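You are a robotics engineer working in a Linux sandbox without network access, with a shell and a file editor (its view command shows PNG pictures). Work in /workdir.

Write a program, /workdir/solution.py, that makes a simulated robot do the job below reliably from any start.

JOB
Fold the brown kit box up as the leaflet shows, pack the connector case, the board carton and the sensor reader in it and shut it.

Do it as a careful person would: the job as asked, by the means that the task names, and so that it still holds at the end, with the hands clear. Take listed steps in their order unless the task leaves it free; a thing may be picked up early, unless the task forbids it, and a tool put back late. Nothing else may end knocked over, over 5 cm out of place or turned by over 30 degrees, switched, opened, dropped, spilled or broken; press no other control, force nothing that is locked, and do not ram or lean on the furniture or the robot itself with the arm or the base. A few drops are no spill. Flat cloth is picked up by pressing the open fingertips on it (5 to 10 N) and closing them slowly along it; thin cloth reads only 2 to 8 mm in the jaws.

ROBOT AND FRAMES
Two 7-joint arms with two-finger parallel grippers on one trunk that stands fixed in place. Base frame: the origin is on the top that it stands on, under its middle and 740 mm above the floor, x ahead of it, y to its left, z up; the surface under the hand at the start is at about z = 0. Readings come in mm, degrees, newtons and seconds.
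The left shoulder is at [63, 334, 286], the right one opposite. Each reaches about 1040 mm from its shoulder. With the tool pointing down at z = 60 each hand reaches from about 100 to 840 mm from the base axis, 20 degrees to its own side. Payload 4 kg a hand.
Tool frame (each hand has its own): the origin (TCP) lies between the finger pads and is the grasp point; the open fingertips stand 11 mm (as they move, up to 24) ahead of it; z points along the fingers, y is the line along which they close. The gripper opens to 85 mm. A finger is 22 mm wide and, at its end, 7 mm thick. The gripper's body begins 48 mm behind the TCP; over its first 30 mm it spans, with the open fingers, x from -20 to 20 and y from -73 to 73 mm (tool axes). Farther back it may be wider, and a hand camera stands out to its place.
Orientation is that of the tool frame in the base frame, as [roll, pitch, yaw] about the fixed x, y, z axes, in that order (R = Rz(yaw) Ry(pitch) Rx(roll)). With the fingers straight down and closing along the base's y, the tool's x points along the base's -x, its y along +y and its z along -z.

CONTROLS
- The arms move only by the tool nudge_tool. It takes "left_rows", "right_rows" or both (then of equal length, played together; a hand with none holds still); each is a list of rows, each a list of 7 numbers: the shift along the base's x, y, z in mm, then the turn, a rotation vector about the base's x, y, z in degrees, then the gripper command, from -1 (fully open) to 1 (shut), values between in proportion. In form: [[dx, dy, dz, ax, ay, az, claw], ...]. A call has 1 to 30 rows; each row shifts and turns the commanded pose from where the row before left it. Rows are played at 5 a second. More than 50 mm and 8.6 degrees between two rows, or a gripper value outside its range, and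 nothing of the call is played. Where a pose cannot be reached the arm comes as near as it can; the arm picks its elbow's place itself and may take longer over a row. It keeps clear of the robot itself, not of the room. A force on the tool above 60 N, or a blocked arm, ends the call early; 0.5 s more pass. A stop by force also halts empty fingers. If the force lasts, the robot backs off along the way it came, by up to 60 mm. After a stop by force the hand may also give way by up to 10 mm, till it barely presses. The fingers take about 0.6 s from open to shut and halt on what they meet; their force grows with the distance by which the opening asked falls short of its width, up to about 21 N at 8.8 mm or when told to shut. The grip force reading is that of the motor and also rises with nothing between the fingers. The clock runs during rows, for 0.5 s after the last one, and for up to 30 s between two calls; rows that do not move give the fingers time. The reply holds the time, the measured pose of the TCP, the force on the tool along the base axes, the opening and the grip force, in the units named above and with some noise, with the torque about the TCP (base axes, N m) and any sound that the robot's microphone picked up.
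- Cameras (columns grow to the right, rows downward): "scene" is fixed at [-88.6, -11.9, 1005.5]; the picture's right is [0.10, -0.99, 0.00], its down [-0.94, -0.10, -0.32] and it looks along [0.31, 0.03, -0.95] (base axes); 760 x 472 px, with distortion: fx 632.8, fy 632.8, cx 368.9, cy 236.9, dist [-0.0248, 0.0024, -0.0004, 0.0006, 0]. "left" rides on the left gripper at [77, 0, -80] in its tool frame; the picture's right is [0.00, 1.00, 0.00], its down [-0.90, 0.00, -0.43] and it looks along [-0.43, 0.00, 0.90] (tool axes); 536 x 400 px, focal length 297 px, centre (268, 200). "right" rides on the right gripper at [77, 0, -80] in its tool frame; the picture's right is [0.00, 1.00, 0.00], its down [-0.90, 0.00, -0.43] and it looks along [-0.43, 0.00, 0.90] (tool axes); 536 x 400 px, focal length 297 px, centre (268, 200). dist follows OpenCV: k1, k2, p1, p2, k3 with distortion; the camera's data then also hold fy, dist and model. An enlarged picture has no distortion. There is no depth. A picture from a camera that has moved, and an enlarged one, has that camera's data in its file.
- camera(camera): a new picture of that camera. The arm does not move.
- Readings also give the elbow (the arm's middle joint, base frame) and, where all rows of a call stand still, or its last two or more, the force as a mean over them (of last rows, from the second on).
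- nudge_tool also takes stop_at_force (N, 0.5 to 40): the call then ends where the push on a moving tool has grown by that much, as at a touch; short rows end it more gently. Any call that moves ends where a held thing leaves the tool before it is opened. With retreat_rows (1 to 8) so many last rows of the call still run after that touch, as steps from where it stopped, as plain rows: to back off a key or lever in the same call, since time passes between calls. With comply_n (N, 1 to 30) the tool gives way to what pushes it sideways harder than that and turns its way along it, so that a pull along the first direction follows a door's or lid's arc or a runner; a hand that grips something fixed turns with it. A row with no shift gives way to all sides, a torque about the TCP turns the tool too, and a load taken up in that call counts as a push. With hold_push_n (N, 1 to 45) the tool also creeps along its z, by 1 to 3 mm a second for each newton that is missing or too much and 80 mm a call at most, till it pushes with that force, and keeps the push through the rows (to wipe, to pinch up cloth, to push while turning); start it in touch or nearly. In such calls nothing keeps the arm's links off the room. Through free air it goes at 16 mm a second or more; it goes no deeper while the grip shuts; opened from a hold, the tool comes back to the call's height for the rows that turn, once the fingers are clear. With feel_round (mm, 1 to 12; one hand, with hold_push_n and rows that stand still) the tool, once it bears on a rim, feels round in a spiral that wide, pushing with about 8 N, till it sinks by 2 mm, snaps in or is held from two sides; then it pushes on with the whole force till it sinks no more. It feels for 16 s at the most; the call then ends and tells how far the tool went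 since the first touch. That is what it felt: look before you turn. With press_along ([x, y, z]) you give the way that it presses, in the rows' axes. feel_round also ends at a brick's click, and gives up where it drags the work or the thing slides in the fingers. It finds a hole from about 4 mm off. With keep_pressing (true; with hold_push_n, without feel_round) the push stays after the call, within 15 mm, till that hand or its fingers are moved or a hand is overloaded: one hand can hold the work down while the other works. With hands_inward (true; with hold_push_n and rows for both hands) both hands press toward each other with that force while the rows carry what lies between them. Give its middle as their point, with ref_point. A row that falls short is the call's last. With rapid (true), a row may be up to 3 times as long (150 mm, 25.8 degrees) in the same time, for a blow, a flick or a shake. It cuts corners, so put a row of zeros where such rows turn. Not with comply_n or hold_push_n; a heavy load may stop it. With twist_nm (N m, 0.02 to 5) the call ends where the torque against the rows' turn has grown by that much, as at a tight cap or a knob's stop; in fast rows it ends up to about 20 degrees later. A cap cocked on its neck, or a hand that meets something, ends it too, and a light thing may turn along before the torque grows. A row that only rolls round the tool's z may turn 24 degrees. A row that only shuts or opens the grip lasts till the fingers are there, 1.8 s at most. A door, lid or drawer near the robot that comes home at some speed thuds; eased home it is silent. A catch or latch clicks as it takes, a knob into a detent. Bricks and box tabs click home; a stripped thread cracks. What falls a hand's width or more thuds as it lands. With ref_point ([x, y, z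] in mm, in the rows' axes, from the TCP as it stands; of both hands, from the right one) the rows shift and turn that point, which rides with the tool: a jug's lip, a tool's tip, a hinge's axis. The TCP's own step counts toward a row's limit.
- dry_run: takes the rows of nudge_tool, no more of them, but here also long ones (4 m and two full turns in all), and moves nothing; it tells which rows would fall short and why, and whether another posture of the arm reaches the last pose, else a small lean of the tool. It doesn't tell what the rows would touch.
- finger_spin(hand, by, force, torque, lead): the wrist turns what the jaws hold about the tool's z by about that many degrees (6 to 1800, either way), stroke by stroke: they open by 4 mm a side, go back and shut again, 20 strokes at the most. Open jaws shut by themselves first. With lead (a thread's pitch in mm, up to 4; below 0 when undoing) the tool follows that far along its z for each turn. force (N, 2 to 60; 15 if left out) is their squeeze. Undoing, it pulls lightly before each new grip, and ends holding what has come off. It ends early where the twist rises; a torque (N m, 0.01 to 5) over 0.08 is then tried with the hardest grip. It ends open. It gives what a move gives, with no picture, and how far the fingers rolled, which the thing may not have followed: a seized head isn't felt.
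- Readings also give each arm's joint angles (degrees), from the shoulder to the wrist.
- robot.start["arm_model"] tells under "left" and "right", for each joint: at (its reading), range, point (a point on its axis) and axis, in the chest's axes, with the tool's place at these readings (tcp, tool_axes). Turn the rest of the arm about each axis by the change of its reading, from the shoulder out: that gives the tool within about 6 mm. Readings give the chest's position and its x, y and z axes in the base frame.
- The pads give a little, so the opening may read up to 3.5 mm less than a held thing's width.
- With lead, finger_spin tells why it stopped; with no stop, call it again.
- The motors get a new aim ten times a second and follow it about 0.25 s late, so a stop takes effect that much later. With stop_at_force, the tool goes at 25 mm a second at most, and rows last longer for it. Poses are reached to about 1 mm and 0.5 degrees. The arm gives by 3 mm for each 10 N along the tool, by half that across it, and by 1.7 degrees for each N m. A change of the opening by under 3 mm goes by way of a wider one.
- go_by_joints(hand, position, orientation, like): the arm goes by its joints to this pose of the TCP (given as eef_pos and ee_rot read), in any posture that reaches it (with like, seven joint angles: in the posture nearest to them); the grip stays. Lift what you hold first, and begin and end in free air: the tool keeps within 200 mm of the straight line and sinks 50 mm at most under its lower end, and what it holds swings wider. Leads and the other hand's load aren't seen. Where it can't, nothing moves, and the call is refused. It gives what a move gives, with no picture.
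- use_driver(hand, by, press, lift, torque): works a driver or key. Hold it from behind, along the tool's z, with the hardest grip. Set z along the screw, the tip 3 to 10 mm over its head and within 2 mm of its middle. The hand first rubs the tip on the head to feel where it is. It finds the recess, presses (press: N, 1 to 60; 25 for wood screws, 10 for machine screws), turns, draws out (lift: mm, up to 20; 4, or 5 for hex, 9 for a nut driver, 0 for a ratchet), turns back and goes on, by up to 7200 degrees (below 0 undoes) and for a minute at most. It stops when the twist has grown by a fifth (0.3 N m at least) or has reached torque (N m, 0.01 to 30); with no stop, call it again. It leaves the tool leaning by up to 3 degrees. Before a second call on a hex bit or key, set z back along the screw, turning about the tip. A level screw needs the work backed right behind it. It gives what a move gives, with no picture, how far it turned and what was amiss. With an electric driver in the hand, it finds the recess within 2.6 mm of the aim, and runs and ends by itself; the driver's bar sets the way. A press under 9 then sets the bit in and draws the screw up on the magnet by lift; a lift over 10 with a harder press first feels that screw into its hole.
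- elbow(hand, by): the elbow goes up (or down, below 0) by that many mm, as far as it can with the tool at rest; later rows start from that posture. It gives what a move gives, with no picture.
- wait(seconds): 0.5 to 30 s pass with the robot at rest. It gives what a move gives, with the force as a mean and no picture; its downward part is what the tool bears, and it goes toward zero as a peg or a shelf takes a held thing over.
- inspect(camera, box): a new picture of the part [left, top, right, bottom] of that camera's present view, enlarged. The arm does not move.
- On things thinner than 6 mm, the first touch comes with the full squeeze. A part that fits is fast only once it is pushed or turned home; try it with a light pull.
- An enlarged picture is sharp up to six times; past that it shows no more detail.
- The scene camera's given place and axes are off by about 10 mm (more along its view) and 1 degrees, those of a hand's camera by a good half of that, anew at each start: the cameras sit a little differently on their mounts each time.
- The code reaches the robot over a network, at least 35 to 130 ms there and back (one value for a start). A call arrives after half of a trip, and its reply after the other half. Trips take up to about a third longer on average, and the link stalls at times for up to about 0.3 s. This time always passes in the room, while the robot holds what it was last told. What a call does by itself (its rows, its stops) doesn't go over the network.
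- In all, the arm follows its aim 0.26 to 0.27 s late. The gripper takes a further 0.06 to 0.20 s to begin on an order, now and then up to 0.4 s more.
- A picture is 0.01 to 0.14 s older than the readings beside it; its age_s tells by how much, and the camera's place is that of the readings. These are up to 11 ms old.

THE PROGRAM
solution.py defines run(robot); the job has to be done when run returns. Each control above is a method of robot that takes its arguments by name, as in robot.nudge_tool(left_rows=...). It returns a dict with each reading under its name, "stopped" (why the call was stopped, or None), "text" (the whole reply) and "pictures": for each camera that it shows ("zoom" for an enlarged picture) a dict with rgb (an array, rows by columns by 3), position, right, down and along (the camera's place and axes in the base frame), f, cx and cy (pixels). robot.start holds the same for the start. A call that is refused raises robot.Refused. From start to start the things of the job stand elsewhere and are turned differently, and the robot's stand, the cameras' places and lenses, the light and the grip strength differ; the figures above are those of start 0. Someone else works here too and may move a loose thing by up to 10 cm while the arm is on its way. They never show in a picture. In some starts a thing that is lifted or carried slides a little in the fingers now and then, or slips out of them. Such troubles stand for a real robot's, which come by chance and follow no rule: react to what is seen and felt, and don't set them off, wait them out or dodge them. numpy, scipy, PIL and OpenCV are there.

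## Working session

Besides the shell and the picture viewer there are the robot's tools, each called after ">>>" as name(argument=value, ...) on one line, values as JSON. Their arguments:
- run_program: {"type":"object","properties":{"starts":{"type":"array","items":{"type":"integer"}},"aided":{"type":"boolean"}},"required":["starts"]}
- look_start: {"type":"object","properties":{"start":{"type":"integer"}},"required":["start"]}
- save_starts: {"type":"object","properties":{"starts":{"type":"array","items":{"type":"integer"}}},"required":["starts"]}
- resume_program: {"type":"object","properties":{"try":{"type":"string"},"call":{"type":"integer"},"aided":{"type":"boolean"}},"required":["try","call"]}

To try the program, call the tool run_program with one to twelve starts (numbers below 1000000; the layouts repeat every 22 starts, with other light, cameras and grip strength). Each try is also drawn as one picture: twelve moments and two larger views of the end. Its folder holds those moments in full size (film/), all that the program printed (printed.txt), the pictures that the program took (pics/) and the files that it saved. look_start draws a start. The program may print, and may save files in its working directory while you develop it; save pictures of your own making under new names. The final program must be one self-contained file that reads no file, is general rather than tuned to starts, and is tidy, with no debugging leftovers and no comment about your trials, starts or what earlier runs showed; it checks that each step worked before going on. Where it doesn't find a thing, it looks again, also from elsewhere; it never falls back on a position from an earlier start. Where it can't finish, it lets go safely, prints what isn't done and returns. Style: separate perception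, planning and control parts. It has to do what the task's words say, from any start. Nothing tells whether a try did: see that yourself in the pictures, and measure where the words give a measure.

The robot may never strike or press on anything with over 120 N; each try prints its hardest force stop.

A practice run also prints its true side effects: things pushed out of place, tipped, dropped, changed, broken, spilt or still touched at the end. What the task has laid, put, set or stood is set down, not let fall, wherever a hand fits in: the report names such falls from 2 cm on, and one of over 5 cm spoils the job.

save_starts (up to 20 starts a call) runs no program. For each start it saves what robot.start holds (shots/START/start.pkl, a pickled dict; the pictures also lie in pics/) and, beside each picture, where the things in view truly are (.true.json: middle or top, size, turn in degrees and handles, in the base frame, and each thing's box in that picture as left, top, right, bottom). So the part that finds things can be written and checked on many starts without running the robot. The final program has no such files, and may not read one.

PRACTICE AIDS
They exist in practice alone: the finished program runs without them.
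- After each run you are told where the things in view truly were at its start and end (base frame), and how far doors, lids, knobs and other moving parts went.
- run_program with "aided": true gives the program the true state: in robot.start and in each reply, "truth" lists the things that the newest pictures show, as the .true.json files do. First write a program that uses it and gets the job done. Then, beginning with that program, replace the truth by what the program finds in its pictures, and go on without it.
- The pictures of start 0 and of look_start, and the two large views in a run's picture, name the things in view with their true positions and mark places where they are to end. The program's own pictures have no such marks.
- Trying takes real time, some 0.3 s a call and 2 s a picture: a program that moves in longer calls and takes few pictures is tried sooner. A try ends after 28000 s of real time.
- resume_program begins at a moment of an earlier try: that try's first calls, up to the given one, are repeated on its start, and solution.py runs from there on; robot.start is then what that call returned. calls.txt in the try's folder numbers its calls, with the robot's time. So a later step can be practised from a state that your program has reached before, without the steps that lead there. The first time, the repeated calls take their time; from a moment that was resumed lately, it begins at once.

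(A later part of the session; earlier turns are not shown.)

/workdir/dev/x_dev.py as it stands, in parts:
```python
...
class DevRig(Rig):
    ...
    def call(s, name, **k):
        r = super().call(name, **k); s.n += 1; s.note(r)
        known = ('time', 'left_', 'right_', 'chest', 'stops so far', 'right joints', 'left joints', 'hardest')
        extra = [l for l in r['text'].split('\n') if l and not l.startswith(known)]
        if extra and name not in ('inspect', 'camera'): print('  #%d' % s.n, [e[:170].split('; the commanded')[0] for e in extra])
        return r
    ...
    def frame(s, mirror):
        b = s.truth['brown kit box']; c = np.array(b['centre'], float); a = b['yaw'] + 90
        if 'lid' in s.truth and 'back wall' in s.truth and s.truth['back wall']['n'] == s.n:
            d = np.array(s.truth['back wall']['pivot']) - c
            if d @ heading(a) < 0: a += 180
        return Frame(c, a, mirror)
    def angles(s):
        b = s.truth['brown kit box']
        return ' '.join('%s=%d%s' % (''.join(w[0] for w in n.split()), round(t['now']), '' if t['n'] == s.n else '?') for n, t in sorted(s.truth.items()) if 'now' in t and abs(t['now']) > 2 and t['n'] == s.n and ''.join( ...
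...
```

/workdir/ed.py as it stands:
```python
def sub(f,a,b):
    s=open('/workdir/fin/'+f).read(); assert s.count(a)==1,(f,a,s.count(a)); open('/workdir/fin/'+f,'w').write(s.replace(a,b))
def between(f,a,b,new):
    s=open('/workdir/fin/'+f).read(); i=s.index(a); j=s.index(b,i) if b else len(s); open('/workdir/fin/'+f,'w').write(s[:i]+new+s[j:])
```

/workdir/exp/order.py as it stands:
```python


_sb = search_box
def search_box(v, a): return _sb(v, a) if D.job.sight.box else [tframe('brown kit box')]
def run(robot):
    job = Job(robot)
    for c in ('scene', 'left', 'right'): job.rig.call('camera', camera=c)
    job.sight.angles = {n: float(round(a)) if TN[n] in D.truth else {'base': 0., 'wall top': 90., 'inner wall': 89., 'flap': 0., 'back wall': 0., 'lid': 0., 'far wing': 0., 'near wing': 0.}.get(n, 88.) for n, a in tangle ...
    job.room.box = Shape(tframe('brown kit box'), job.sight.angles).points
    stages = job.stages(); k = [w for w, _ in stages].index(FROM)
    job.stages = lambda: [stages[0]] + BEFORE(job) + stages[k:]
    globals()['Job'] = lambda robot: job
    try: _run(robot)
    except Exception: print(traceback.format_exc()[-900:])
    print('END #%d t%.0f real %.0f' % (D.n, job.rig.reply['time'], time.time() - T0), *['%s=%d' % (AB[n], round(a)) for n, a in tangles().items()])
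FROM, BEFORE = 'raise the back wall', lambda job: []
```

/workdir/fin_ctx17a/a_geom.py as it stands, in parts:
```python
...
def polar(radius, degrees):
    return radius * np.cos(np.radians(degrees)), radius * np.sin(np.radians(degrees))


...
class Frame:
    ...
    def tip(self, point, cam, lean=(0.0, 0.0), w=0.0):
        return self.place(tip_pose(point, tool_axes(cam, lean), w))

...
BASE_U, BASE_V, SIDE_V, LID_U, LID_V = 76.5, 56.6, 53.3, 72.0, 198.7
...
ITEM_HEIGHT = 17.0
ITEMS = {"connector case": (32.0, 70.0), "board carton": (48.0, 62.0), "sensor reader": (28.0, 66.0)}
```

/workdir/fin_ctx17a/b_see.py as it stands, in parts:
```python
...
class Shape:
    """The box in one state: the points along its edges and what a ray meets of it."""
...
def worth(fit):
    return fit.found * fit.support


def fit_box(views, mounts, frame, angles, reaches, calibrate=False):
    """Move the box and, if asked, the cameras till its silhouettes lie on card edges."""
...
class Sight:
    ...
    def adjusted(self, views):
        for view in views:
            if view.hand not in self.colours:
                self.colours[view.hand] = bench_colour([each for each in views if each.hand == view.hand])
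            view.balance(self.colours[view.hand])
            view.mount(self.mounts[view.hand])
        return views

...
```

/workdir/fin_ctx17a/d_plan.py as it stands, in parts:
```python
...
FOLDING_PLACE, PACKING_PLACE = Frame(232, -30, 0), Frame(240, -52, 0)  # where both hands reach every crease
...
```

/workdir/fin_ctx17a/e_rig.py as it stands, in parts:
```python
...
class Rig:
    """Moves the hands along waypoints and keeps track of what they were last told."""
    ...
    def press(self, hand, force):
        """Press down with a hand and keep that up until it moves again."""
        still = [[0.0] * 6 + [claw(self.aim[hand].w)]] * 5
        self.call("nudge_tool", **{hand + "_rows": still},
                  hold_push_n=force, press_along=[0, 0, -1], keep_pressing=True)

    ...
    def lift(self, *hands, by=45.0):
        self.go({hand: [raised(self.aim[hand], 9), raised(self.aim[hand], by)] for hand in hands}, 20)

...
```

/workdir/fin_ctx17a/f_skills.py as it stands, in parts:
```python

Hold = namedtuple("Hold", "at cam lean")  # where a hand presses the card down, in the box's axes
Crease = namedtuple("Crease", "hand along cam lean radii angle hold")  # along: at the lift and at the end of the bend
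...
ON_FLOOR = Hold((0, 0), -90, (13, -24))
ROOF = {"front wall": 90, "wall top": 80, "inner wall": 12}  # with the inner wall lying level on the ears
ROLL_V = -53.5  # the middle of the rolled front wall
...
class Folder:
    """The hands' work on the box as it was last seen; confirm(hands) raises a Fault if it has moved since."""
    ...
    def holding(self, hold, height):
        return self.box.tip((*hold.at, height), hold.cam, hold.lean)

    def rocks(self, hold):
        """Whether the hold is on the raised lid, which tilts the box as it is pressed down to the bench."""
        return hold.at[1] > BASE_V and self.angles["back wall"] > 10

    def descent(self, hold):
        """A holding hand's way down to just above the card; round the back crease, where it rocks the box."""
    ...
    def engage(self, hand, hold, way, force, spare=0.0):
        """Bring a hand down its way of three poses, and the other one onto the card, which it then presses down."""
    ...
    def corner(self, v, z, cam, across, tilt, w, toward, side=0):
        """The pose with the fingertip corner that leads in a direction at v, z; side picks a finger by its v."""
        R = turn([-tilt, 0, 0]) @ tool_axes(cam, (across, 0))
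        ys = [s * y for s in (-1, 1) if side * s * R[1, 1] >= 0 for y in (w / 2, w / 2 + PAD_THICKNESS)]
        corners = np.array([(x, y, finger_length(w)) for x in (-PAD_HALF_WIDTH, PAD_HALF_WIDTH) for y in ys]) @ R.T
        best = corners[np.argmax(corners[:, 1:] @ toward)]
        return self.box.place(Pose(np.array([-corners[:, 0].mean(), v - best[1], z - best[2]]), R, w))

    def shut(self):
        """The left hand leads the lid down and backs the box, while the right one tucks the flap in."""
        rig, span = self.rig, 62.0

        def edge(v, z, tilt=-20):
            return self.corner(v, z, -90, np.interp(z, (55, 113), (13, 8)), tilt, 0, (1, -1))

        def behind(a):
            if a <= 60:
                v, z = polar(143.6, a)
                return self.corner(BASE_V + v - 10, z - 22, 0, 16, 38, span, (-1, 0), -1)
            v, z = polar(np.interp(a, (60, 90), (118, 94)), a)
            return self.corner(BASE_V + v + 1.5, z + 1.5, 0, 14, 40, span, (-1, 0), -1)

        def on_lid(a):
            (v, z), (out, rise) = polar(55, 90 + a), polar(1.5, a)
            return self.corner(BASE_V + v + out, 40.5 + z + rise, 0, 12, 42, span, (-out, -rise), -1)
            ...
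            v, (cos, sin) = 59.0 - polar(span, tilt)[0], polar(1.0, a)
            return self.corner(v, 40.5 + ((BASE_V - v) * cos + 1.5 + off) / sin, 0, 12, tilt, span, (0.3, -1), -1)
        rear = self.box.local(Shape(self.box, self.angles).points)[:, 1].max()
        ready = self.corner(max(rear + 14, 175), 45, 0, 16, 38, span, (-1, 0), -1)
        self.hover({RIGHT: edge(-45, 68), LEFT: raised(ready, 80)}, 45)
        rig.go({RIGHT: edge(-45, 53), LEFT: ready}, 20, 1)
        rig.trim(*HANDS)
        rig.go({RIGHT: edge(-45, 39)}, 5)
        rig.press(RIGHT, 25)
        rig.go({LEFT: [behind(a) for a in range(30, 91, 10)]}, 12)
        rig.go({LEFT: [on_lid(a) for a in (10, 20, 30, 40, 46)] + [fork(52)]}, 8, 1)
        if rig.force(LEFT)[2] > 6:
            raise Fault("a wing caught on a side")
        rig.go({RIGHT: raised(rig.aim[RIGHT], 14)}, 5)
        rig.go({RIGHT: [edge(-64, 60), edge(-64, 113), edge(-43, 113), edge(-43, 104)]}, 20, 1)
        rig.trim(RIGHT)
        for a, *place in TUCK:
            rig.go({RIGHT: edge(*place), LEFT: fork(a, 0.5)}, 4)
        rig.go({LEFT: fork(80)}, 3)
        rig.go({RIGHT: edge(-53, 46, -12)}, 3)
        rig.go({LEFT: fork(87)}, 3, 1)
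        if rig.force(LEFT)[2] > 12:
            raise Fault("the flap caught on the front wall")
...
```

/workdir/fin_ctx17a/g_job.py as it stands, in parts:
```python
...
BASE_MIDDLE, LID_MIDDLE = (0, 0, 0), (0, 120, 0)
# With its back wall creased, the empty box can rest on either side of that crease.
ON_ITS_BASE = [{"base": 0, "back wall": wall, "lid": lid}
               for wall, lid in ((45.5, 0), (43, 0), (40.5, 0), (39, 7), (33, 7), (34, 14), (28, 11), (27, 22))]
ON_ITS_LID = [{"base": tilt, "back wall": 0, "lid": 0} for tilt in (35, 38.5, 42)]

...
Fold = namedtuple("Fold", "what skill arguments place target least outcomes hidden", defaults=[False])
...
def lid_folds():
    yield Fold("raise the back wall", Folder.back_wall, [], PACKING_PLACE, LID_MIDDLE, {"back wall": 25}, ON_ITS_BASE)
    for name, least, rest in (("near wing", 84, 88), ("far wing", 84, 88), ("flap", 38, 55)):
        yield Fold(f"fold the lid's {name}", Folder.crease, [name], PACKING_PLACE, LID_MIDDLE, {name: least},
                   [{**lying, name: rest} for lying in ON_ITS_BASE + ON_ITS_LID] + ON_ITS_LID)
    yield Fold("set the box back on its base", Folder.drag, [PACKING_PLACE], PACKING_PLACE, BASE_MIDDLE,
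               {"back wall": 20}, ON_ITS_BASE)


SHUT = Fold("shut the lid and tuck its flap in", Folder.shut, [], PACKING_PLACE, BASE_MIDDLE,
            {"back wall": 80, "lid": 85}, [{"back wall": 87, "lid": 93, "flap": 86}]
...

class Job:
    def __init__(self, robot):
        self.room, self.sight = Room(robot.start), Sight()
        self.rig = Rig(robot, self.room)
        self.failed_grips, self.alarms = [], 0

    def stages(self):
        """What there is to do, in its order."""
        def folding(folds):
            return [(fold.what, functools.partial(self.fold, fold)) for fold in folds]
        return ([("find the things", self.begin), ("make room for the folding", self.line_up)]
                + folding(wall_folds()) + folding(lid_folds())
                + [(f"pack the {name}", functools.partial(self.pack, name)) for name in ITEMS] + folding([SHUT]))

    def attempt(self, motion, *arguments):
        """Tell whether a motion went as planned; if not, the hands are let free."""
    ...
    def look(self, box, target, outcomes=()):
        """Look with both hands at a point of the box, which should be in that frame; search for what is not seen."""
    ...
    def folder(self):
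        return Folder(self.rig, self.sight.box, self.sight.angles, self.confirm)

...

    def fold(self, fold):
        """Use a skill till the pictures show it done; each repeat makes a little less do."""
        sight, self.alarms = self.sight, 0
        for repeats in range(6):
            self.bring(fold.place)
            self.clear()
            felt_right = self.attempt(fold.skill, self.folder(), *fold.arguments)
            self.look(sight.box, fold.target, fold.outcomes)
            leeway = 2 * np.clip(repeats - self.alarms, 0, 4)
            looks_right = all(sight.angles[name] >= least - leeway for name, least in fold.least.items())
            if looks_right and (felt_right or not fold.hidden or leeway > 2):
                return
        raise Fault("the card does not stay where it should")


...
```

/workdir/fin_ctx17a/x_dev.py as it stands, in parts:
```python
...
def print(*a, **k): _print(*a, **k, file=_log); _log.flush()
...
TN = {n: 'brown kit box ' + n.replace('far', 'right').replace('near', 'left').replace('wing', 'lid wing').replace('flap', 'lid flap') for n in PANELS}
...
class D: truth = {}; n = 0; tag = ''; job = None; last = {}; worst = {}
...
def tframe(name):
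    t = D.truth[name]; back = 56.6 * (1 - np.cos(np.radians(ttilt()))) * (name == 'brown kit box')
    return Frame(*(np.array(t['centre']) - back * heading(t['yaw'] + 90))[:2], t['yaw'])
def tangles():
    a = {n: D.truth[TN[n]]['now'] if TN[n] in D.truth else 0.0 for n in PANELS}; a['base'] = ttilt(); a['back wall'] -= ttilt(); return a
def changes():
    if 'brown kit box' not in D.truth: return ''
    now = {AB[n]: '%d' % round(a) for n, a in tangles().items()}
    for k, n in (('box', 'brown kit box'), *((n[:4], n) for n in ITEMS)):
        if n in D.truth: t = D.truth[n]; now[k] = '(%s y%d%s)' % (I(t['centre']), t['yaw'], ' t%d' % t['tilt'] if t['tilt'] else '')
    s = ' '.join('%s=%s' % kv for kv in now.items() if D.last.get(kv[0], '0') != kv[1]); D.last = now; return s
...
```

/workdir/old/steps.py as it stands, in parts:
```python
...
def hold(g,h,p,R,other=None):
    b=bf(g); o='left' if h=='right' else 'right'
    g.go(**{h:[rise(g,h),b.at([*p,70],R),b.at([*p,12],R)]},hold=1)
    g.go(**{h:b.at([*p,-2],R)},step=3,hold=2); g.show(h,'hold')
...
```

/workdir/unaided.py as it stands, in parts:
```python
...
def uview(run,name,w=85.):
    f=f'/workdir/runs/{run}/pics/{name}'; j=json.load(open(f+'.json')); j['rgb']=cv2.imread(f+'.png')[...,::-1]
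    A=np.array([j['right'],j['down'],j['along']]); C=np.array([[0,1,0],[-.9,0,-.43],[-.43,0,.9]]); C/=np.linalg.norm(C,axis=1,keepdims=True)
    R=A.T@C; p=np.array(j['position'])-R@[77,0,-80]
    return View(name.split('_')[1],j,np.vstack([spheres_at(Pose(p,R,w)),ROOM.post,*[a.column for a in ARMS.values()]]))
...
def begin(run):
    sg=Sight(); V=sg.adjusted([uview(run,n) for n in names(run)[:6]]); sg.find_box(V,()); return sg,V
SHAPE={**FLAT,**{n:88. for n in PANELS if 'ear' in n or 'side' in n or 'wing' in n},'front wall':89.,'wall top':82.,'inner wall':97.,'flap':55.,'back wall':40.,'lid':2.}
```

View /workdir/v/b.png

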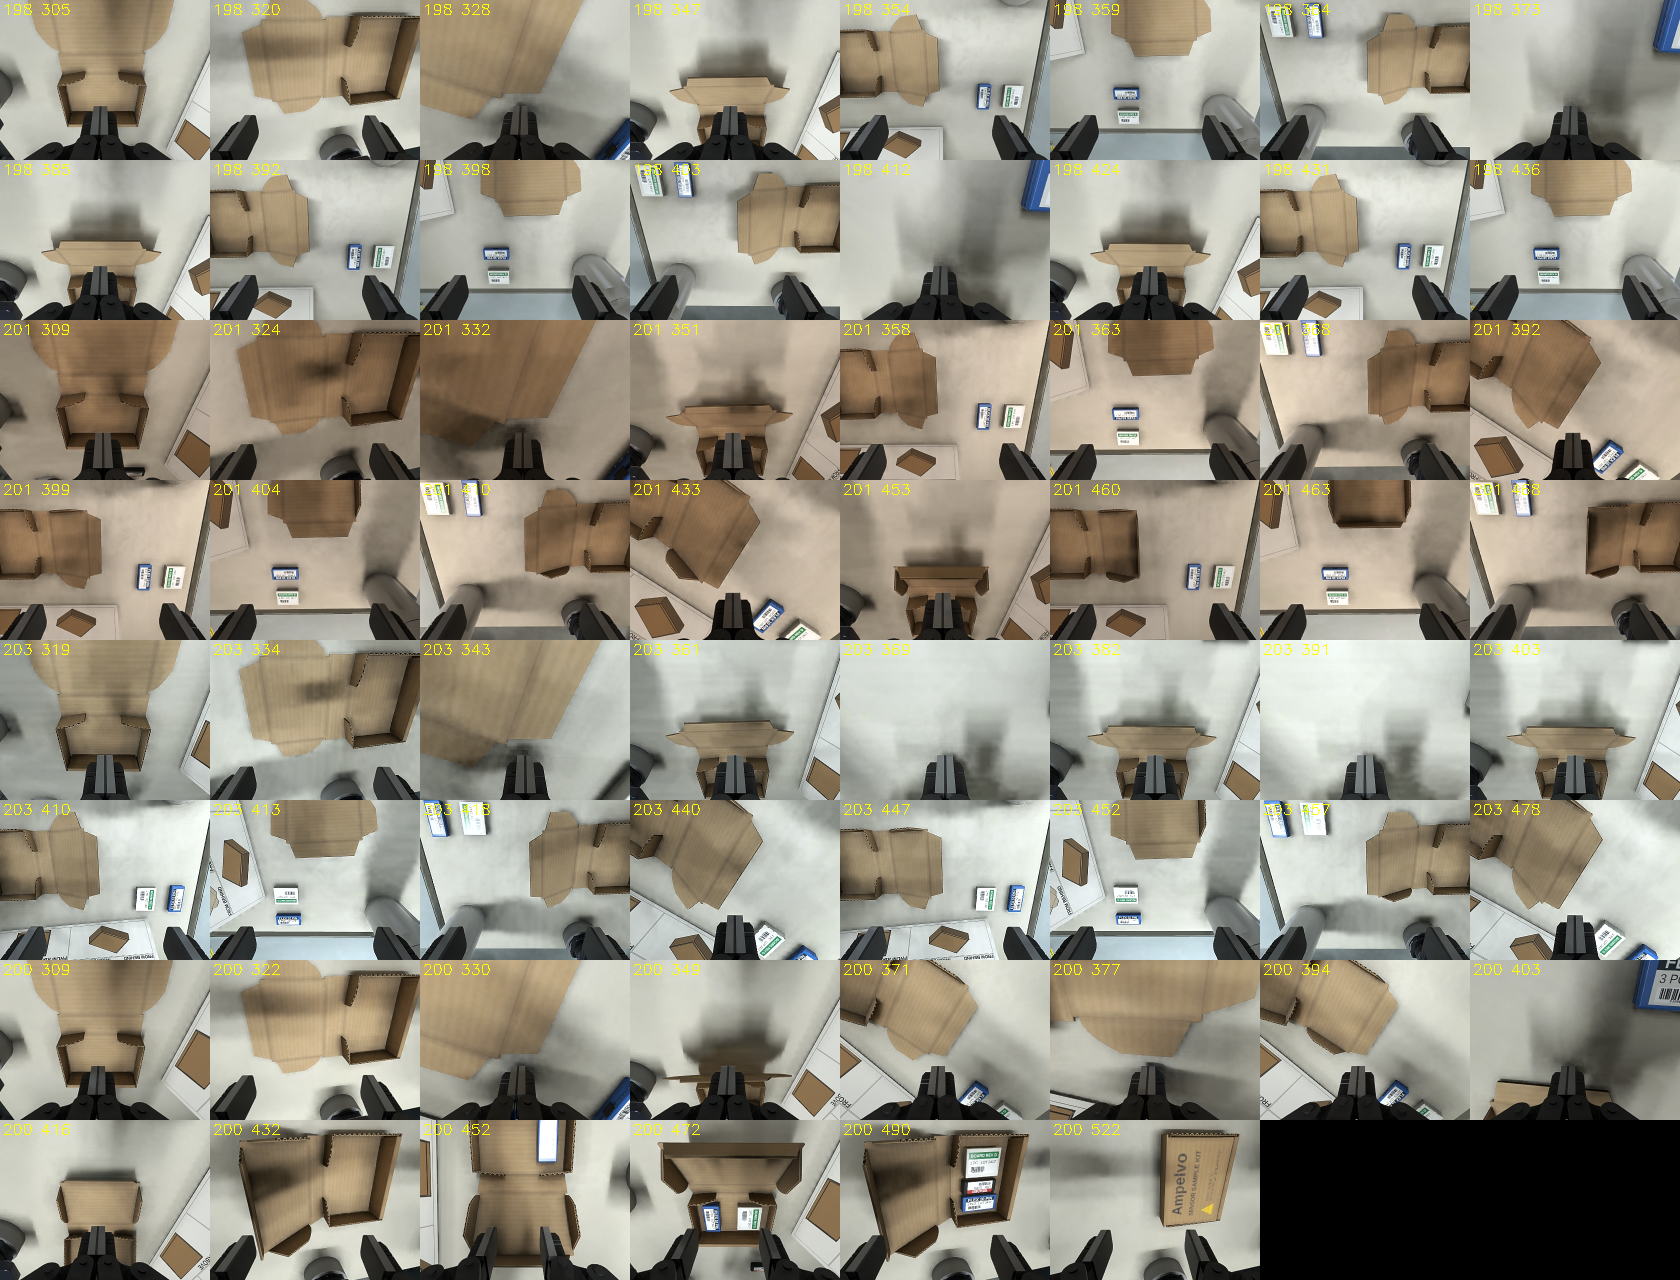

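```bash
cd /workdir; for s in 174 176 179 181; do echo $s; grep -A14 "^> back_wall" runs/106_start$s/log.txt | grep "back_wall:" | sed 's/back_wall://; s/r F.*z[-0-9.]* //' | cut -c1-110; done; grep -n "def back_wall" -A28 fin_ctx14b/f_skills.py; sed -n 288,312p runs/110_start198/calls.txt | tr '\n' ';'; cat exp/order.py | tail -12
```

```text
174
  #315 t636 1647 l F8 2 2 w0 z0.1 
  #316 t642 1648 l F8 1 0 w0 z138.0 BW=40 F=1 fs=89 fbe=85 ns=89 nbe=84 box=(238 -51 1 y2)
  #317 t644 1649 l F4 2 0 w0 z70.7 BW=17 F=2 fbe=82
  #318 t651 1650 l F0 1 0 w0 z100.0 BW=14 F=1 nbe=80 box=(238 -50 1 y2)
  #319 t654 1650 l F0 0 0 w0 z9.1 
  #320 t660 1654 l F0 0 0 w0 z152.3 BW=84 L=22 F=2 fbe=89
176
  #291 t548 1647 l F8 3 0 w0 z0.2 
  #292 t554 1648 l F10 2 2 w0 z139.2 BW=36 F=2 fbe=83 nbe=83 box=(241 -52 1 y1)
  #293 t556 1649 l F3 2 2 w0 z72.4 BW=14 fbe=80 nbe=81 box=(241 -52 1 y2)
  #294 t563 1650 l F0 0 0 w0 z101.6 BW=12 L=11 F=1
  #295 t565 1650 l F0 0 1 w0 z12.9 box=(241 -52 1 y1)
  #296 t572 1654 l F0 1 0 w0 z148.3 BW=76 L=33 F=2 fbe=88 nbe=88
179
  #299 t542 1647 l F9 3 0 w0 z0.6 
  #300 t547 1648 l F8 1 0 w0 z139.2 BW=50 fbe=86 nbe=85 box=(238 -49 1 y2)
  #301 t549 1649 l F2 1 0 w0 z72.1 BW=24 F=2 fbe=82 nbe=81
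  #302 t556 1650 l F1 0 -1 w0 z100.8 BW=18 F=1
  #303 t559 1650 l F-1 0 0 w0 z9.5 
  #304 t565 1654 l F1 1 0 w0 z152.6 WT=90 BW=91 L=13 F=2 fbe=90 nbe=90
  #324 t603 1654 l F0 1 0 w0 z152.6 BW=91 L=12 fbe=90 nbe=90
  #325 t604 1654 l F0 0 0 w0 z152.8 
  #326 t607 1655 l F0 0 0 w0 z100.1 BW=45 L=1 fbe=85 nbe=85
  #327 t609 1656 box=(238 -48 2 y2)
181
  #303 t572 1647 l F8 4 1 w0 z2.2 box=(238 -52 1 y0)
  #304 t578 1648 l F9 2 1 w0 z140.4 BW=47 F=1 fs=89 fbe=85 ns=89 nbe=85 box=(237 -52 1 y2)
  #305 t580 1649 l F0 0 -1 w0 z72.9 BW=16 fbe=82 nbe=81
  #306 t587 1650 l F0 0 0 w0 z102.3 
  #307 t590 1650 l F0 -1 0 w0 z12.3 
  #308 t596 1654 l F0 1 0 w0 z150.4 BW=91 L=13 F=2 fbe=90 box=(237 -51 1 y2)
  #344 t704 1654 l F1 2 0 w0 z152.6 BW=91 L=13 fbe=90
  #345 t705 1654 l F0 1 0 w0 z152.7 L=12
  #346 t709 1655 l F0 0 0 w0 z101.4 BW=46 fbe=85
  #347 t710 1656 box=(237 -51 2 y2)
270:    def back_wall(self):
271-        """Raise the lid by a wing, then push it from behind till the back wall stands against the ears."""
272-        rig, box, hinge = self.rig, self.box, np.array([0, BASE_V, CREASE_Z])
273-
274-        def on_wing(a, w, height=9.0):
275-            pose, R = tip_pose((LID_U, 158, height), tool_axes(90, (0, 27)), w), turn([a, 0, 0])
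276-            return box.place(Pose(hinge + R @ (pose.p - hinge), R @ pose.R, w))
277-
278-        def behind(a):
279-            lean = np.interp(a, (30, 90), (8, 0)), np.interp(a, (30, 120), (0, 8))
280-            if a <= 90:
281-                v, z = polar(143.6, a)
282-                v, z = v + 1.5 - np.interp(a, (70, 90), (35, 0)) * np.tan(np.radians(lean[1])), max(z - 35, 12)
283-            else:
284-                v, z = np.add(polar(68, a), polar(1.5, a - 90)) + [0, 40.5]
285-            return box.tip((0, BASE_V + v + PAD_HALF_WIDTH, z - 3), 90, lean)
286-        hold, start = Hold((0, 0), -90, (13, -24)), box.tip((0, 234, 95), 90, (8, 0))
287-        if self.angles["back wall"] + self.angles["lid"] < 10:
288-            self.engage(LEFT, hold, [on_wing(0, 26, z) for z in (55, 9, 9)], 20)
289-            rig.go({LEFT: on_wing(0, 0)}, 5, 1)
290-            rig.go({LEFT: [on_wing(a, 0) for a in range(6, 48, 6)]}, 12)
291-            rig.go({LEFT: [on_wing(30, 0), on_wing(18, 0), on_wing(18, 26), on_wing(18, 26, 50)]}, 20)
292-            rig.go({LEFT: [start, raised(start, -83)]})
293-            rig.trim(LEFT)
294-        else:
295-            self.engage(LEFT, hold, [start, raised(start, -83), raised(start, -83)], 20)
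296-        rig.go({LEFT: [behind(a) for a in range(12, 103, 10)]}, 12, 2)
297-        rig.go({LEFT: [behind(a) for a in range(90, 30, -10)] + [raised(start, -50)]}, 25)
298-        rig.lift(RIGHT, by=60)
288 539.7 s camera;289 539.8 s camera;290 541.6 s nudge_tool;291 543.2 s nudge_tool;292 544.9 s nudge_tool;293 550.5 s nudge_tool;294 552.7 s nudge_tool;295 559.3 s nudge_tool;296 561.9 s nudge_tool;297 568.4 s nudge_tool;298 569.2 s nudge_tool;299 572.8 s nudge_tool;300 574.4 s nudge_tool;301 575.4 s nudge_tool;302 579.3 s go_by_joints;303 583.5 s go_by_joints;304 584.5 s nudge_tool;305 584.6 s camera;306 584.6 s camera;307 587.8 s nudge_tool;308 601.4 s go_by_joints;309 615.9 s go_by_joints;310 617.5 s nudge_tool;311 617.5 s camera;312 617.6 s camera;def run(robot):
    job = Job(robot)
    for c in ('scene', 'left', 'right'): job.rig.call('camera', camera=c)
    job.sight.angles = {n: float(round(a)) if TN[n] in D.truth else {'base': 0., 'wall top': 90., 'inner wall': 89., 'flap': 0., 'back wall': 0., 'lid': 0., 'far wing': 0., 'near wing': 0.}.get(n, 88.) for n, a in tangles().items()}; print(changes())
    job.room.box = Shape(tframe('brown kit box'), job.sight.angles).points
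    stages = job.stages(); k = [w for w, _ in stages].index(FROM)
    job.stages = lambda: [stages[0]] + BEFORE(job) + stages[k:]
    globals()['Job'] = lambda robot: job
    try: _run(robot)
    except Exception: print(traceback.format_exc()[-900:])
    print('END #%d t%.0f real %.0f' % (D.n, job.rig.reply['time'], time.time() - T0), *['%s=%d' % (AB[n], round(a)) for n, a in tangles().items()])
FROM, BEFORE = 'raise the back wall', lambda job: []
```

```bash
cd /workdir && python3 - <<'EOF'
from ed import *
sub('f_skills.py','''        def behind(a):
            if a <= 60:
                v, z = polar(143.6, a)''','''        def on_wall(v, z):
            return self.corner(v, z, 0, 14, 40, 0, (-1, 0), -1)

        def behind(a):
            if a <= 60:
                v, z = polar(143.6, a)''')
sub('f_skills.py','''        rig.press(RIGHT, 25)
''','''        rig.press(RIGHT, 25)
        if self.angles["lid"] > 10 or self.angles["back wall"] < 33:  # a soft lid crease would take the wall's bend
            afar = on_wall(rear + 25, 16)
            rig.go({LEFT: [afar, on_wall(BASE_V + 45, 16)]}, 12)
            rig.go({LEFT: [on_wall(BASE_V + 28, 16), on_wall(BASE_V - 1, 27)]}, 4, 2)
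            rig.go({LEFT: [on_wall(BASE_V + 28, 20), afar, ready]}, 15)
''')
sub('f_skills.py','''self.angles["back wall"] > 10

    def descent''','''self.angles["back wall"] + self.angles["lid"] > 10

    def descent''')
EOF
cat > exp/shut2.py <<'EOF'


def run(robot):
    job = Job(robot); rig = job.rig
    for c in ('scene', 'left', 'right'): rig.call('camera', camera=c)
    job.sight.angles = {n: float(round(a)) if TN[n] in D.truth else {'base': 0., 'wall top': 82., 'inner wall': 97., 'flap': 55.}.get(n, 88.) for n, a in tangles().items()}; print(changes())
    job.sight.box = tframe('brown kit box'); job.room.box = Shape(job.sight.box, job.sight.angles).points
    job.confirm = lambda hands: None
    go = Rig.go
    def g(s, *a, **k):
        go(s, *a, **k)
        if sys._getframe(1).f_code.co_name == 'shut' and LEFT in a[0] and RIGHT not in a[0]: s.call('camera', camera='left'); print('      ', changes())
    Rig.go = g
    try: job.attempt(job.folder().shut)
    except Exception: print(traceback.format_exc()[-900:])
    rig.call('camera', camera='left'); rig.call('camera', camera='scene'); print('END', changes())
EOF
./mkfin.sh x_dev.py ../exp/shut2.py; sed -n 556,595p runs/110_start198/calls.txt | awk '{printf "%s %s %s; ",$1,$2,substr($4,1,3)}'; cat dry.sh; grep -n "back_wall\|back wall" fake.py
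```

```text
556 1261.2 cam; 557 1261.2 cam; 558 1299.5 go_; 559 1303.4 go_; 560 1304.8 nud; 561 1307.4 nud; 562 1307.5 cam; 563 1309.6 nud; 564 1311.2 nud; 565 1316.0 nud; 566 1322.8 nud; 567 1324.6 nud; 568 1326.0 nud; 569 1326.0 cam; 570 1328.1 nud; 571 1331.3 go_; 572 1333.4 go_; 573 1334.4 nud; 574 1334.5 cam; 575 1334.5 cam; 576 1341.6 go_; 577 1346.6 go_; 578 1348.1 nud; 579 1348.2 cam; 580 1348.2 cam; 581 1349.9 nud; 582 1351.0 nud; 583 1352.6 nud; 584 1356.8 nud; 585 1359.8 nud; 586 1362.4 nud; 587 1365.5 nud; 588 1368.5 nud; 589 1369.6 nud; 590 1373.7 go_; 591 1375.3 go_; 592 1377.7 go_; 593 1378.7 nud; 594 1378.8 cam; 595 1378.8 cam; #!/bin/bash
cd /workdir; OUT=/tmp/dry.py ./mkfin.sh x_dev.py y_aided.py || exit; export OMP_NUM_THREADS=1 OPENBLAS_NUM_THREADS=1
A=("$@"); H=$(( (${#A[@]}+1)/2 ))
python3 fake.py "${A[@]:0:$H}" > /tmp/a.txt 2>&1 & python3 fake.py "${A[@]:$H}" > /tmp/b.txt 2>&1; wait
cat /tmp/a.txt /tmp/b.txt | grep -v " do:1" | sed 's/^ *//; s/ Not done.*//; s/The box is.*/OK/; s/\.0 / /; s/move left/L/; s/move right/R/; s/Trying again: //; s/ real.*//' | uniq | paste -sd';' | sed 's/;=====/\n==/g' | cut -c1-${W:-600}
25:            if 'back_wall' in names and h=='left': F=names['back_wall']['self'].box.axes[:,0]*6
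55:        if n=='back_wall': A={'back wall':41,'lid':3}
56:        if n=='shut': A={'back wall':87,'lid':91,'flap':86}
```

```bash
cd /workdir; ls -d runs/11*; tail -22 solution.py | head -8; diff <(cat fin_ctx17a/[a-g]_*.py) <(cat fin/[a-g]_*.py)
```

```text
runs/110_start198
runs/110_start199
runs/110_start200
runs/110_start201
runs/110_start202
runs/110_start203
runs/110_start204
runs/110_start205
runs/110_start206
runs/110_start207
runs/110_start208
runs/110_start209
    s.items.update({n: tframe(n) for n in ITEMS if n in D.truth})
_run = run
def run(robot):
    try: _run(robot)
    except Exception: print(traceback.format_exc()[-900:])
    print('END #%d t%.0f real %.0f' % (D.n, D.job.rig.reply['time'], time.time() - T0), *(['%s=%d' % (AB[n], round(a)) for n, a in tangles().items()] if REAL and D.truth else []))


1377c1377
<         return hold.at[1] > BASE_V and self.angles["back wall"] > 10
---
>         return hold.at[1] > BASE_V and self.angles["back wall"] + self.angles["lid"] > 10
1673a1674,1676
>         def on_wall(v, z):
>             return self.corner(v, z, 0, 14, 40, 0, (-1, 0), -1)
> 
1696a1700,1704
>         if self.angles["lid"] > 10 or self.angles["back wall"] < 33:  # a soft lid crease would take the wall's bend
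>             afar = on_wall(rear + 25, 16)
>             rig.go({LEFT: [afar, on_wall(BASE_V + 45, 16)]}, 12)
>             rig.go({LEFT: [on_wall(BASE_V + 28, 16), on_wall(BASE_V - 1, 27)]}, 4, 2)
>             rig.go({LEFT: [on_wall(BASE_V + 28, 20), afar, ready]}, 15)
```

```bash
cd /workdir && cat > t_bow.py <<'EOF'
from unaided import *
import sys
C={'198':[(347,0),(424,0),(543,1),(611,1),(630,1),(650,2)],'201':[(351,0),(453,1),(541,1),(572,2)],'203':[(361,0),(403,0),(520,1),(652,1),(685,2)]}
for s in sys.argv[1:]:
    run=f'110_start{s}'; sg,V=begin(run)
    for n,k in C[s]:
        V=sg.adjusted([uview(run,f'{n}_left',0.),uview(run,f'{n+1}_right',0.)])
        A=dict(SHAPE) if k else {**SHAPE,'far wing':0.,'near wing':0.,'flap':0.}
        R=[]
        for bw in range(18,50,4):
            for L in range(4,60,5):
                if 40<=bw+L<=(95 if k==2 else 70): f=fit_box(V,sg.mounts,PACKING_PLACE,{**A,'back wall':bw,'lid':L},(14,6,3)); R.append((worth(f),bw,L,f))
        R.sort(key=lambda r:-r[0])
        print(s,n,*['(%d,%d) n%d s%.2f'%(bw,L,f.found,f.support) for _,bw,L,f in R[:5]],R[0][3].frame.centre[:2],flush=True)
EOF
export OMP_NUM_THREADS=1 OPENBLAS_NUM_THREADS=1; (nohup python3 t_bow.py 198 201 203 > /tmp/bow.txt 2>&1 &) ; ./mkfin.sh x_dev.py ../exp/shut2.py
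```

```text
(no output)
```

>>> resume_program(try="110_start198", call=575, aided=true)

```text
start 198: the program ran to its end; ended at 1373 s after 24 calls; force stops 0; side effects: kit box lid is still touched; picture: runs/111_start198/film.png
truly, at the start (base frame, mm): brown kit box middle [152.0, -25.0, 2.0], turned -60.0 degrees; connector case middle [272.0, 316.0, 9.0], turned -127.0 degrees; brown kit box inside top [154.0, -24.0, 3.0], turned -60.0 degrees; board carton middle [183.0, 201.0, 9.0], turned 22.0 degrees; sensor reader middle [236.0, -201.0, 9.0], turned -159.0 degrees; box leaflet middle [518.0, -38.0, 133.0], turned -89.0 degrees; brown kit box right lid wing middle [325.0, -24.0, 2.0], turned to 0.0 degrees (shut 90.0, open 0.0); brown kit box right back ear middle [266.0, -70.0, 2.0], turned to 0.0 degrees (shut 90.0, open 0.0); brown kit box lid middle [280.0, 49.0, 2.0], turned to -0.0 degrees (shut 90.0, open 0.0); brown kit box lid flap middle [337.0, 82.0, 2.0], turned to 0.0 degrees (shut 90.0, open 0.0); brown kit box right side middle [201.0, -108.0, 2.0], turned to 0.0 degrees (shut 90.0, open 0.0); brown kit box back wall middle [218.0, 13.0, 2.0], turned to -0.0 degrees (shut 90.0, open 0.0); brown kit box left lid wing middle [239.0, 124.0, 2.0], turned to 0.0 degrees (shut 90.0, open 0.0); brown kit box right front ear middle [134.0, -147.0, 2.0], turned to -0.0 degrees (shut 90.0, open 0.0); brown kit box left back ear middle [170.0, 96.0, 2.0], turned to 0.0 degrees (shut 90.0, open 0.0); brown kit box front wall middle [86.0, -64.0, 2.0], turned to -0.0 degrees (shut 90.0, open 0.0)
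truly, at the end (base frame, mm): brown kit box middle [245.0, -57.0, 2.0], turned -1.0 degrees; connector case middle [204.0, -53.0, 12.0], turned 0.0 degrees; brown kit box inside top [245.0, -55.0, 3.0], turned -1.0 degrees; board carton middle [278.0, -56.0, 12.0], turned -2.0 degrees; sensor reader middle [238.0, -50.0, 12.0], turned 179.0 degrees; brown kit box lid flap middle [246.0, 2.0, 131.0], turned to 55.5 degrees (shut 90.0, open 0.0); brown kit box wall top middle [244.0, -110.0, 41.0], turned to 88.7 degrees (shut 90.0, open 0.0); brown kit box lid middle [246.0, 24.0, 74.0], turned to 66.7 degrees (shut 90.0, open 0.0); brown kit box front wall middle [244.0, -114.0, 21.0], turned to 89.2 degrees (shut 90.0, open 0.0); brown kit box inner wall middle [245.0, -106.0, 21.0], turned to 90.2 degrees (shut 90.0, open 0.0); brown kit box left lid wing middle [172.0, 11.0, 74.0], turned to 80.1 degrees (shut 90.0, open 0.0); brown kit box right lid wing middle [318.0, 9.0, 74.0], turned to 89.0 degrees (shut 90.0, open 0.0); brown kit box right front ear middle [297.0, -111.0, 21.0], turned to 89.5 degrees (shut 90.0, open 0.0); brown kit box back wall middle [246.0, 16.0, 12.0], turned to 33.0 degrees (shut 90.0, open 0.0); brown kit box left back ear middle [191.0, 0.0, 21.0], turned to 82.7 degrees (shut 90.0, open 0.0); brown kit box right back ear middle [301.0, -1.0, 21.0], turned to 82.9 degrees (shut 90.0, open 0.0)
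truly, parts that move: brown kit box right lid wing turns from 90 (shut) to 0 (open) degrees: 0 at the start, 0 to 165.6 on the way, 89 at the end; brown kit box right back ear turns from 90 (shut) to 0 (open) degrees: 0 at the start, -77.6 to 154.7 on the way, 82.9 at the end; brown kit box lid turns from 90 (shut) to 0 (open) degrees: -0 at the start, -0.1 to 91 on the way, 66.7 at the end; brown kit box lid flap turns from 90 (shut) to 0 (open) degrees: 0 at the start, 0 to 108.2 on the way, 55.5 at the end; brown kit box right side turns from 90 (shut) to 0 (open) degrees: 0 at the start, 0 to 160.7 on the way, 89.1 at the end; brown kit box back wall turns from 90 (shut) to 0 (open) degrees: -0 at the start, -0.2 to 33.2 on the way, 33 at the end; brown kit box left lid wing turns from 90 (shut) to 0 (open) degrees: 0 at the start, 0 to 162.8 on the way, 80.1 at the end; brown kit box right front ear turns from 90 (shut) to 0 (open) degrees: -0 at the start, -75.9 to 165.4 on the way, 89.5 at the end
```

```bash
cd /workdir; cat runs/111*/log.txt | cut -c1-190; cat /tmp/bow.txt
```

```text
FW=89 WT=90 IW=89 BW=7 L=22 F=56 fs=89 fw=89 fbe=81 ffe=90 nw=86 nbe=76 nfe=90 box=(242 -52 2 y0) conn=(202 -49 12 y1) boar=(275 -50 12 y0) sens=(236 -45 12 y180)
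> shut #3 t1334 real 1894
  #4 t1338 shut:1695 J ns=89
  #5 t1343 shut:1695 J 
  #6 t1344 g:2121 l F0 0 1 w62 z100.5 r F0 0 0 w0 z63.2 
  #7 t1346 g:2121 l F0 0 0 w62 z21.5 r F0 0 0 w0 z49.1 
  #8 t1347 g:2121 r F-3 -3 18 w0 z39.7 FW=91
  #9 t1348 shut:1699 r F-3 -1 23 w0 z39.6 FW=90
  #10 t1352 g:2121 l F0 0 -1 w0 z6.0 r F-4 -5 26 w0 z39.4 FW=91 BW=17 L=62 box=(243 -52 2 y1)
       
  #12 t1355 g:2121 l F1 38 16 w0 z8.3 r F-2 -12 26 w0 z39.8 WT=89 IW=90 BW=19 L=90 nbe=78 box=(243 -56 1 y0) conn=(203 -53 11 y1) boar=(275 -54 11 y0) sens=(236 -49 11 y180)
       
  #14 t1359 g:2121 l F1 0 2 w62 z20.8 r F-2 -11 26 w0 z39.9 BW=10 L=46 boar=(276 -54 11 y0)
       
  #16 t1363 g:2121 l F0 4 6 w63 z69.9 r F-2 -9 26 w0 z39.6 BW=18 L=91 fbe=88 nw=85 nbe=85 boar=(276 -53 11 y0) sens=(237 -48 11 y180)
       fbe=89 ffe=91
  #18 t1366 g:2121 l F-2 38 19 w81 z59.6 r F-2 -12 26 w0 z39.7 BW=26 L=87 fbe=92 nw=84 nbe=91 box=(244 -56 1 y0) conn=(204 -53 11 y0) boar=(276 -55 11 y-1) sens=(237 -49 11 y179)
       
A motion failed: a wing caught on a side
  #20 t1368 g:2121 l F-3 33 20 w82 z62.5 r F-2 -13 26 w0 z39.7 BW=30 L=85 fbe=91 nw=83 nbe=90 box=(244 -57 2 y0) conn=(204 -54 12 y0) boar=(277 -56 12 y-1) sens=(238 -50 12 y179)
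  #21 t1371 g:2121 l F-1 1 0 w85 z118.7 r F-1 -9 24 w0 z40.2 BW=33 L=66 nw=80 box=(245 -57 2 y-1) conn=(204 -53 11 y0) boar=(278 -56 11 y-2) sens=(238 -50 11 y179)
  #22 t1373 g:2121 r F0 1 0 w0 z77.0 FW=89 L=67 fbe=83 ffe=90 nbe=83 conn=(204 -53 12 y0) boar=(278 -56 12 y-2) sens=(238 -50 12 y179)
END 
198 347 (18,24) n117 s0.46 (22,19) n113 s0.44 (26,14) n112 s0.44 (26,19) n109 s0.42 (22,24) n109 s0.42 [238.3 -50.1]
198 424 (18,24) n113 s0.45 (22,19) n108 s0.43 (26,14) n107 s0.42 (22,24) n103 s0.41 (26,19) n102 s0.41 [238.6 -49.4]
198 543 (46,24) n70 s0.51 (30,29) n69 s0.51 (42,24) n67 s0.49 (38,29) n65 s0.50 (34,34) n66 s0.47 [237.8 -68.2]
198 611 (18,24) n132 s0.62 (18,29) n132 s0.60 (22,19) n130 s0.61 (18,34) n132 s0.59 (30,14) n130 s0.59 [241.7 -51.7]
198 630 (18,34) n234 s0.73 (18,29) n235 s0.71 (18,39) n231 s0.73 (18,24) n234 s0.71 (22,19) n233 s0.71 [243.6 -51.5]
198 650 (22,49) n284 s0.96 (30,39) n267 s0.96 (26,44) n266 s0.96 (18,54) n273 s0.93 (34,34) n262 s0.95 [245.4 -50.9]
201 351 (18,24) n106 s0.39 (22,19) n98 s0.36 (26,14) n94 s0.35 (18,29) n90 s0.33 (22,24) n89 s0.33 [240.4 -48.7]
201 453 (18,24) n86 s0.38 (22,19) n81 s0.39 (26,14) n81 s0.38 (22,24) n71 s0.31 (26,19) n71 s0.31 [238.6 -50.2]
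201 541 (18,29) n211 s0.71 (18,24) n209 s0.69 (22,19) n208 s0.69 (26,19) n206 s0.70 (34,14) n204 s0.70 [241.6 -51.3]
201 572 (34,39) n39 s0.18 (30,44) n39 s0.18 (38,49) n41 s0.17 (38,34) n38 s0.18 (26,49) n38 s0.17 [242.1 -63.5]
203 361 (18,24) n131 s0.48 (18,29) n131 s0.47 (22,19) n126 s0.46 (26,14) n123 s0.45 (30,14) n119 s0.39 [238.2 -49.3]
203 403 (18,24) n114 s0.47 (22,19) n111 s0.46 (26,14) n106 s0.44 (18,29) n103 s0.43 (22,24) n101 s0.42 [241.  -47.4]
203 520 (18,24) n93 s0.41 (22,19) n91 s0.40 (26,14) n90 s0.39 (18,29) n83 s0.33 (22,24) n83 s0.33 [239.  -43.3]
203 652 (18,44) n211 s0.68 (18,49) n211 s0.68 (22,44) n210 s0.67 (26,44) n207 s0.67 (22,39) n208 s0.67 [244.  -50.8]
203 685 (46,39) n38 s0.16 (26,59) n39 s0.16 (30,54) n39 s0.15 (38,44) n38 s0.16 (18,59) n39 s0.15 [248.4 -49.3]
```

```bash
cd /workdir && cp fin_ctx17a/[a-g]_*.py fin/ && python3 - <<'EOF'
from ed import *
sub('f_skills.py','''self.angles["back wall"] > 10

    def descent''','''self.angles["back wall"] + self.angles["lid"] > 10

    def descent''')
sub('f_skills.py','Hold = namedtuple("Hold", "at cam lean")  # where a hand presses the card down, in the box\'s axes','Hold = namedtuple("Hold", "at cam lean over", defaults=[0.0])  # where a hand presses the card down, in the box\'s axes')
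sub('f_skills.py','ROOF = {','ON_ITEMS = Hold((-6, 18), -90, (13, -24), ITEM_HEIGHT)\nROOF = {')
sub('f_skills.py','self.box.tip((*hold.at, height), hold.cam','self.box.tip((*hold.at, hold.over + height), hold.cam')
sub('f_skills.py','''    def shut(self):
''','''    def lift_back_wall(self):
        """Where the lid's crease has taken the bend meant for the back wall, lift that wall by its upper edge."""
        rig = self.rig

        def finger(reach, height):
            return self.corner(BASE_V + reach, height, 0, 9, 40, 0, (-1, 0), -1)
        self.engage(LEFT, ON_ITEMS, [finger(160, z) for z in (100, 20, 12)], 32)
        rig.go({LEFT: finger(46, 12)}, 12)
        rig.go({LEFT: [finger(33, 11)] + [finger(*polar(33, a)) for a in range(28, 89, 10)]}, 4, 2)
        rig.go({LEFT: [finger(36, 24), finger(110, 30), finger(130, 100)]}, 15)
        rig.lift(RIGHT, by=70)

    def shut(self):
''')
sub('g_job.py','''    def fold(self, fold):''','''    def shut(self):
        """The lid only comes down over the sides from a back wall that is well creased."""
        for _ in range(2):
            if self.sight.angles["back wall"] < 30 and self.sight.angles["lid"] > 10:
                self.attempt(self.folder().lift_back_wall)
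                self.look(self.sight.box, BASE_MIDDLE, SPRUNG_OPEN)
        self.fold(SHUT)

    def fold(self, fold):''')
sub('g_job.py','''for name in ITEMS] + folding([SHUT]))''','''for name in ITEMS]
                + [(SHUT.what, self.shut)])''')
between('g_job.py','SHUT = Fold(','\n\nclass Job','''SPRUNG_OPEN = [{"back wall": wall, "lid": lid, "flap": 53} for wall, lid in
               ((49, 18), (49, 27), (49, 36), (49, 45), (49, 54), (42, 30), (42, 42), (32, 47), (22, 47), (10, 45))]
SHUT = Fold("shut the lid and tuck its flap in", Folder.shut, [], PACKING_PLACE, BASE_MIDDLE,
            {"back wall": 80, "lid": 85}, [{"back wall": 87, "lid": 93, "flap": 86}] + SPRUNG_OPEN)
''')
between('g_job.py','ON_ITS_BASE = [','ON_ITS_LID =','''ON_ITS_BASE = [{"base": 0, "back wall": wall, "lid": lid} for wall, lid in
               ((45.5, 0), (43, 0), (40.5, 0), (39, 7), (33, 7), (34, 14), (28, 11), (27, 22), (8, 31), (7, 22))]
''')
sub('g_job.py','''LID_MIDDLE, {"back wall": 25}, ON_ITS_BASE)''','''LID_MIDDLE,
               {"back wall + lid": 25}, ON_ITS_BASE)''')
sub('g_job.py','{"back wall": 20}, ON_ITS_BASE','{"back wall + lid": 20}, ON_ITS_BASE')
sub('g_job.py','''all(sight.angles[name] >= least - leeway for name, least in fold.least.items())''','''all(sum(sight.angles[name] for name in names.split(" + ")) >= least - leeway
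                              for names, least in fold.least.items())''')
EOF
sed -i "s/== 'shut' and/in ('shut', 'lift_back_wall') and/; s/    try: job.attempt(job.folder().shut)/    try:\n        job.attempt(job.folder().lift_back_wall); rig.call('camera', camera='scene'); rig.call('camera', camera='right'); t = tangles(); job.sight.angles.update({n: t[n] for n in ('back wall', 'lid')}); job.sight.box = tframe('brown kit box'); job.room.box = Shape(job.sight.box, job.sight.angles).points\n        if t['back wall'] > 25: job.attempt(job.folder().shut)/; s/s.call('camera', camera='left'); print('      ', changes())/pass/" exp/shut2.py
sed -i 's/range(18,50,4)/range(2,18,3)/; s/range(4,60,5)/range(14,50,4)/; s/if 40<=bw+L/if 22<=bw+L/' t_bow.py
export OMP_NUM_THREADS=1 OPENBLAS_NUM_THREADS=1; (nohup python3 t_bow.py 198 201 203 > /tmp/bow.txt 2>&1 &) ; (nohup ./dry.sh 5 16 > /tmp/dry.txt 2>&1 &); sleep 1; ./mkfin.sh x_dev.py ../exp/shut2.py
```

```text
(no output)
```

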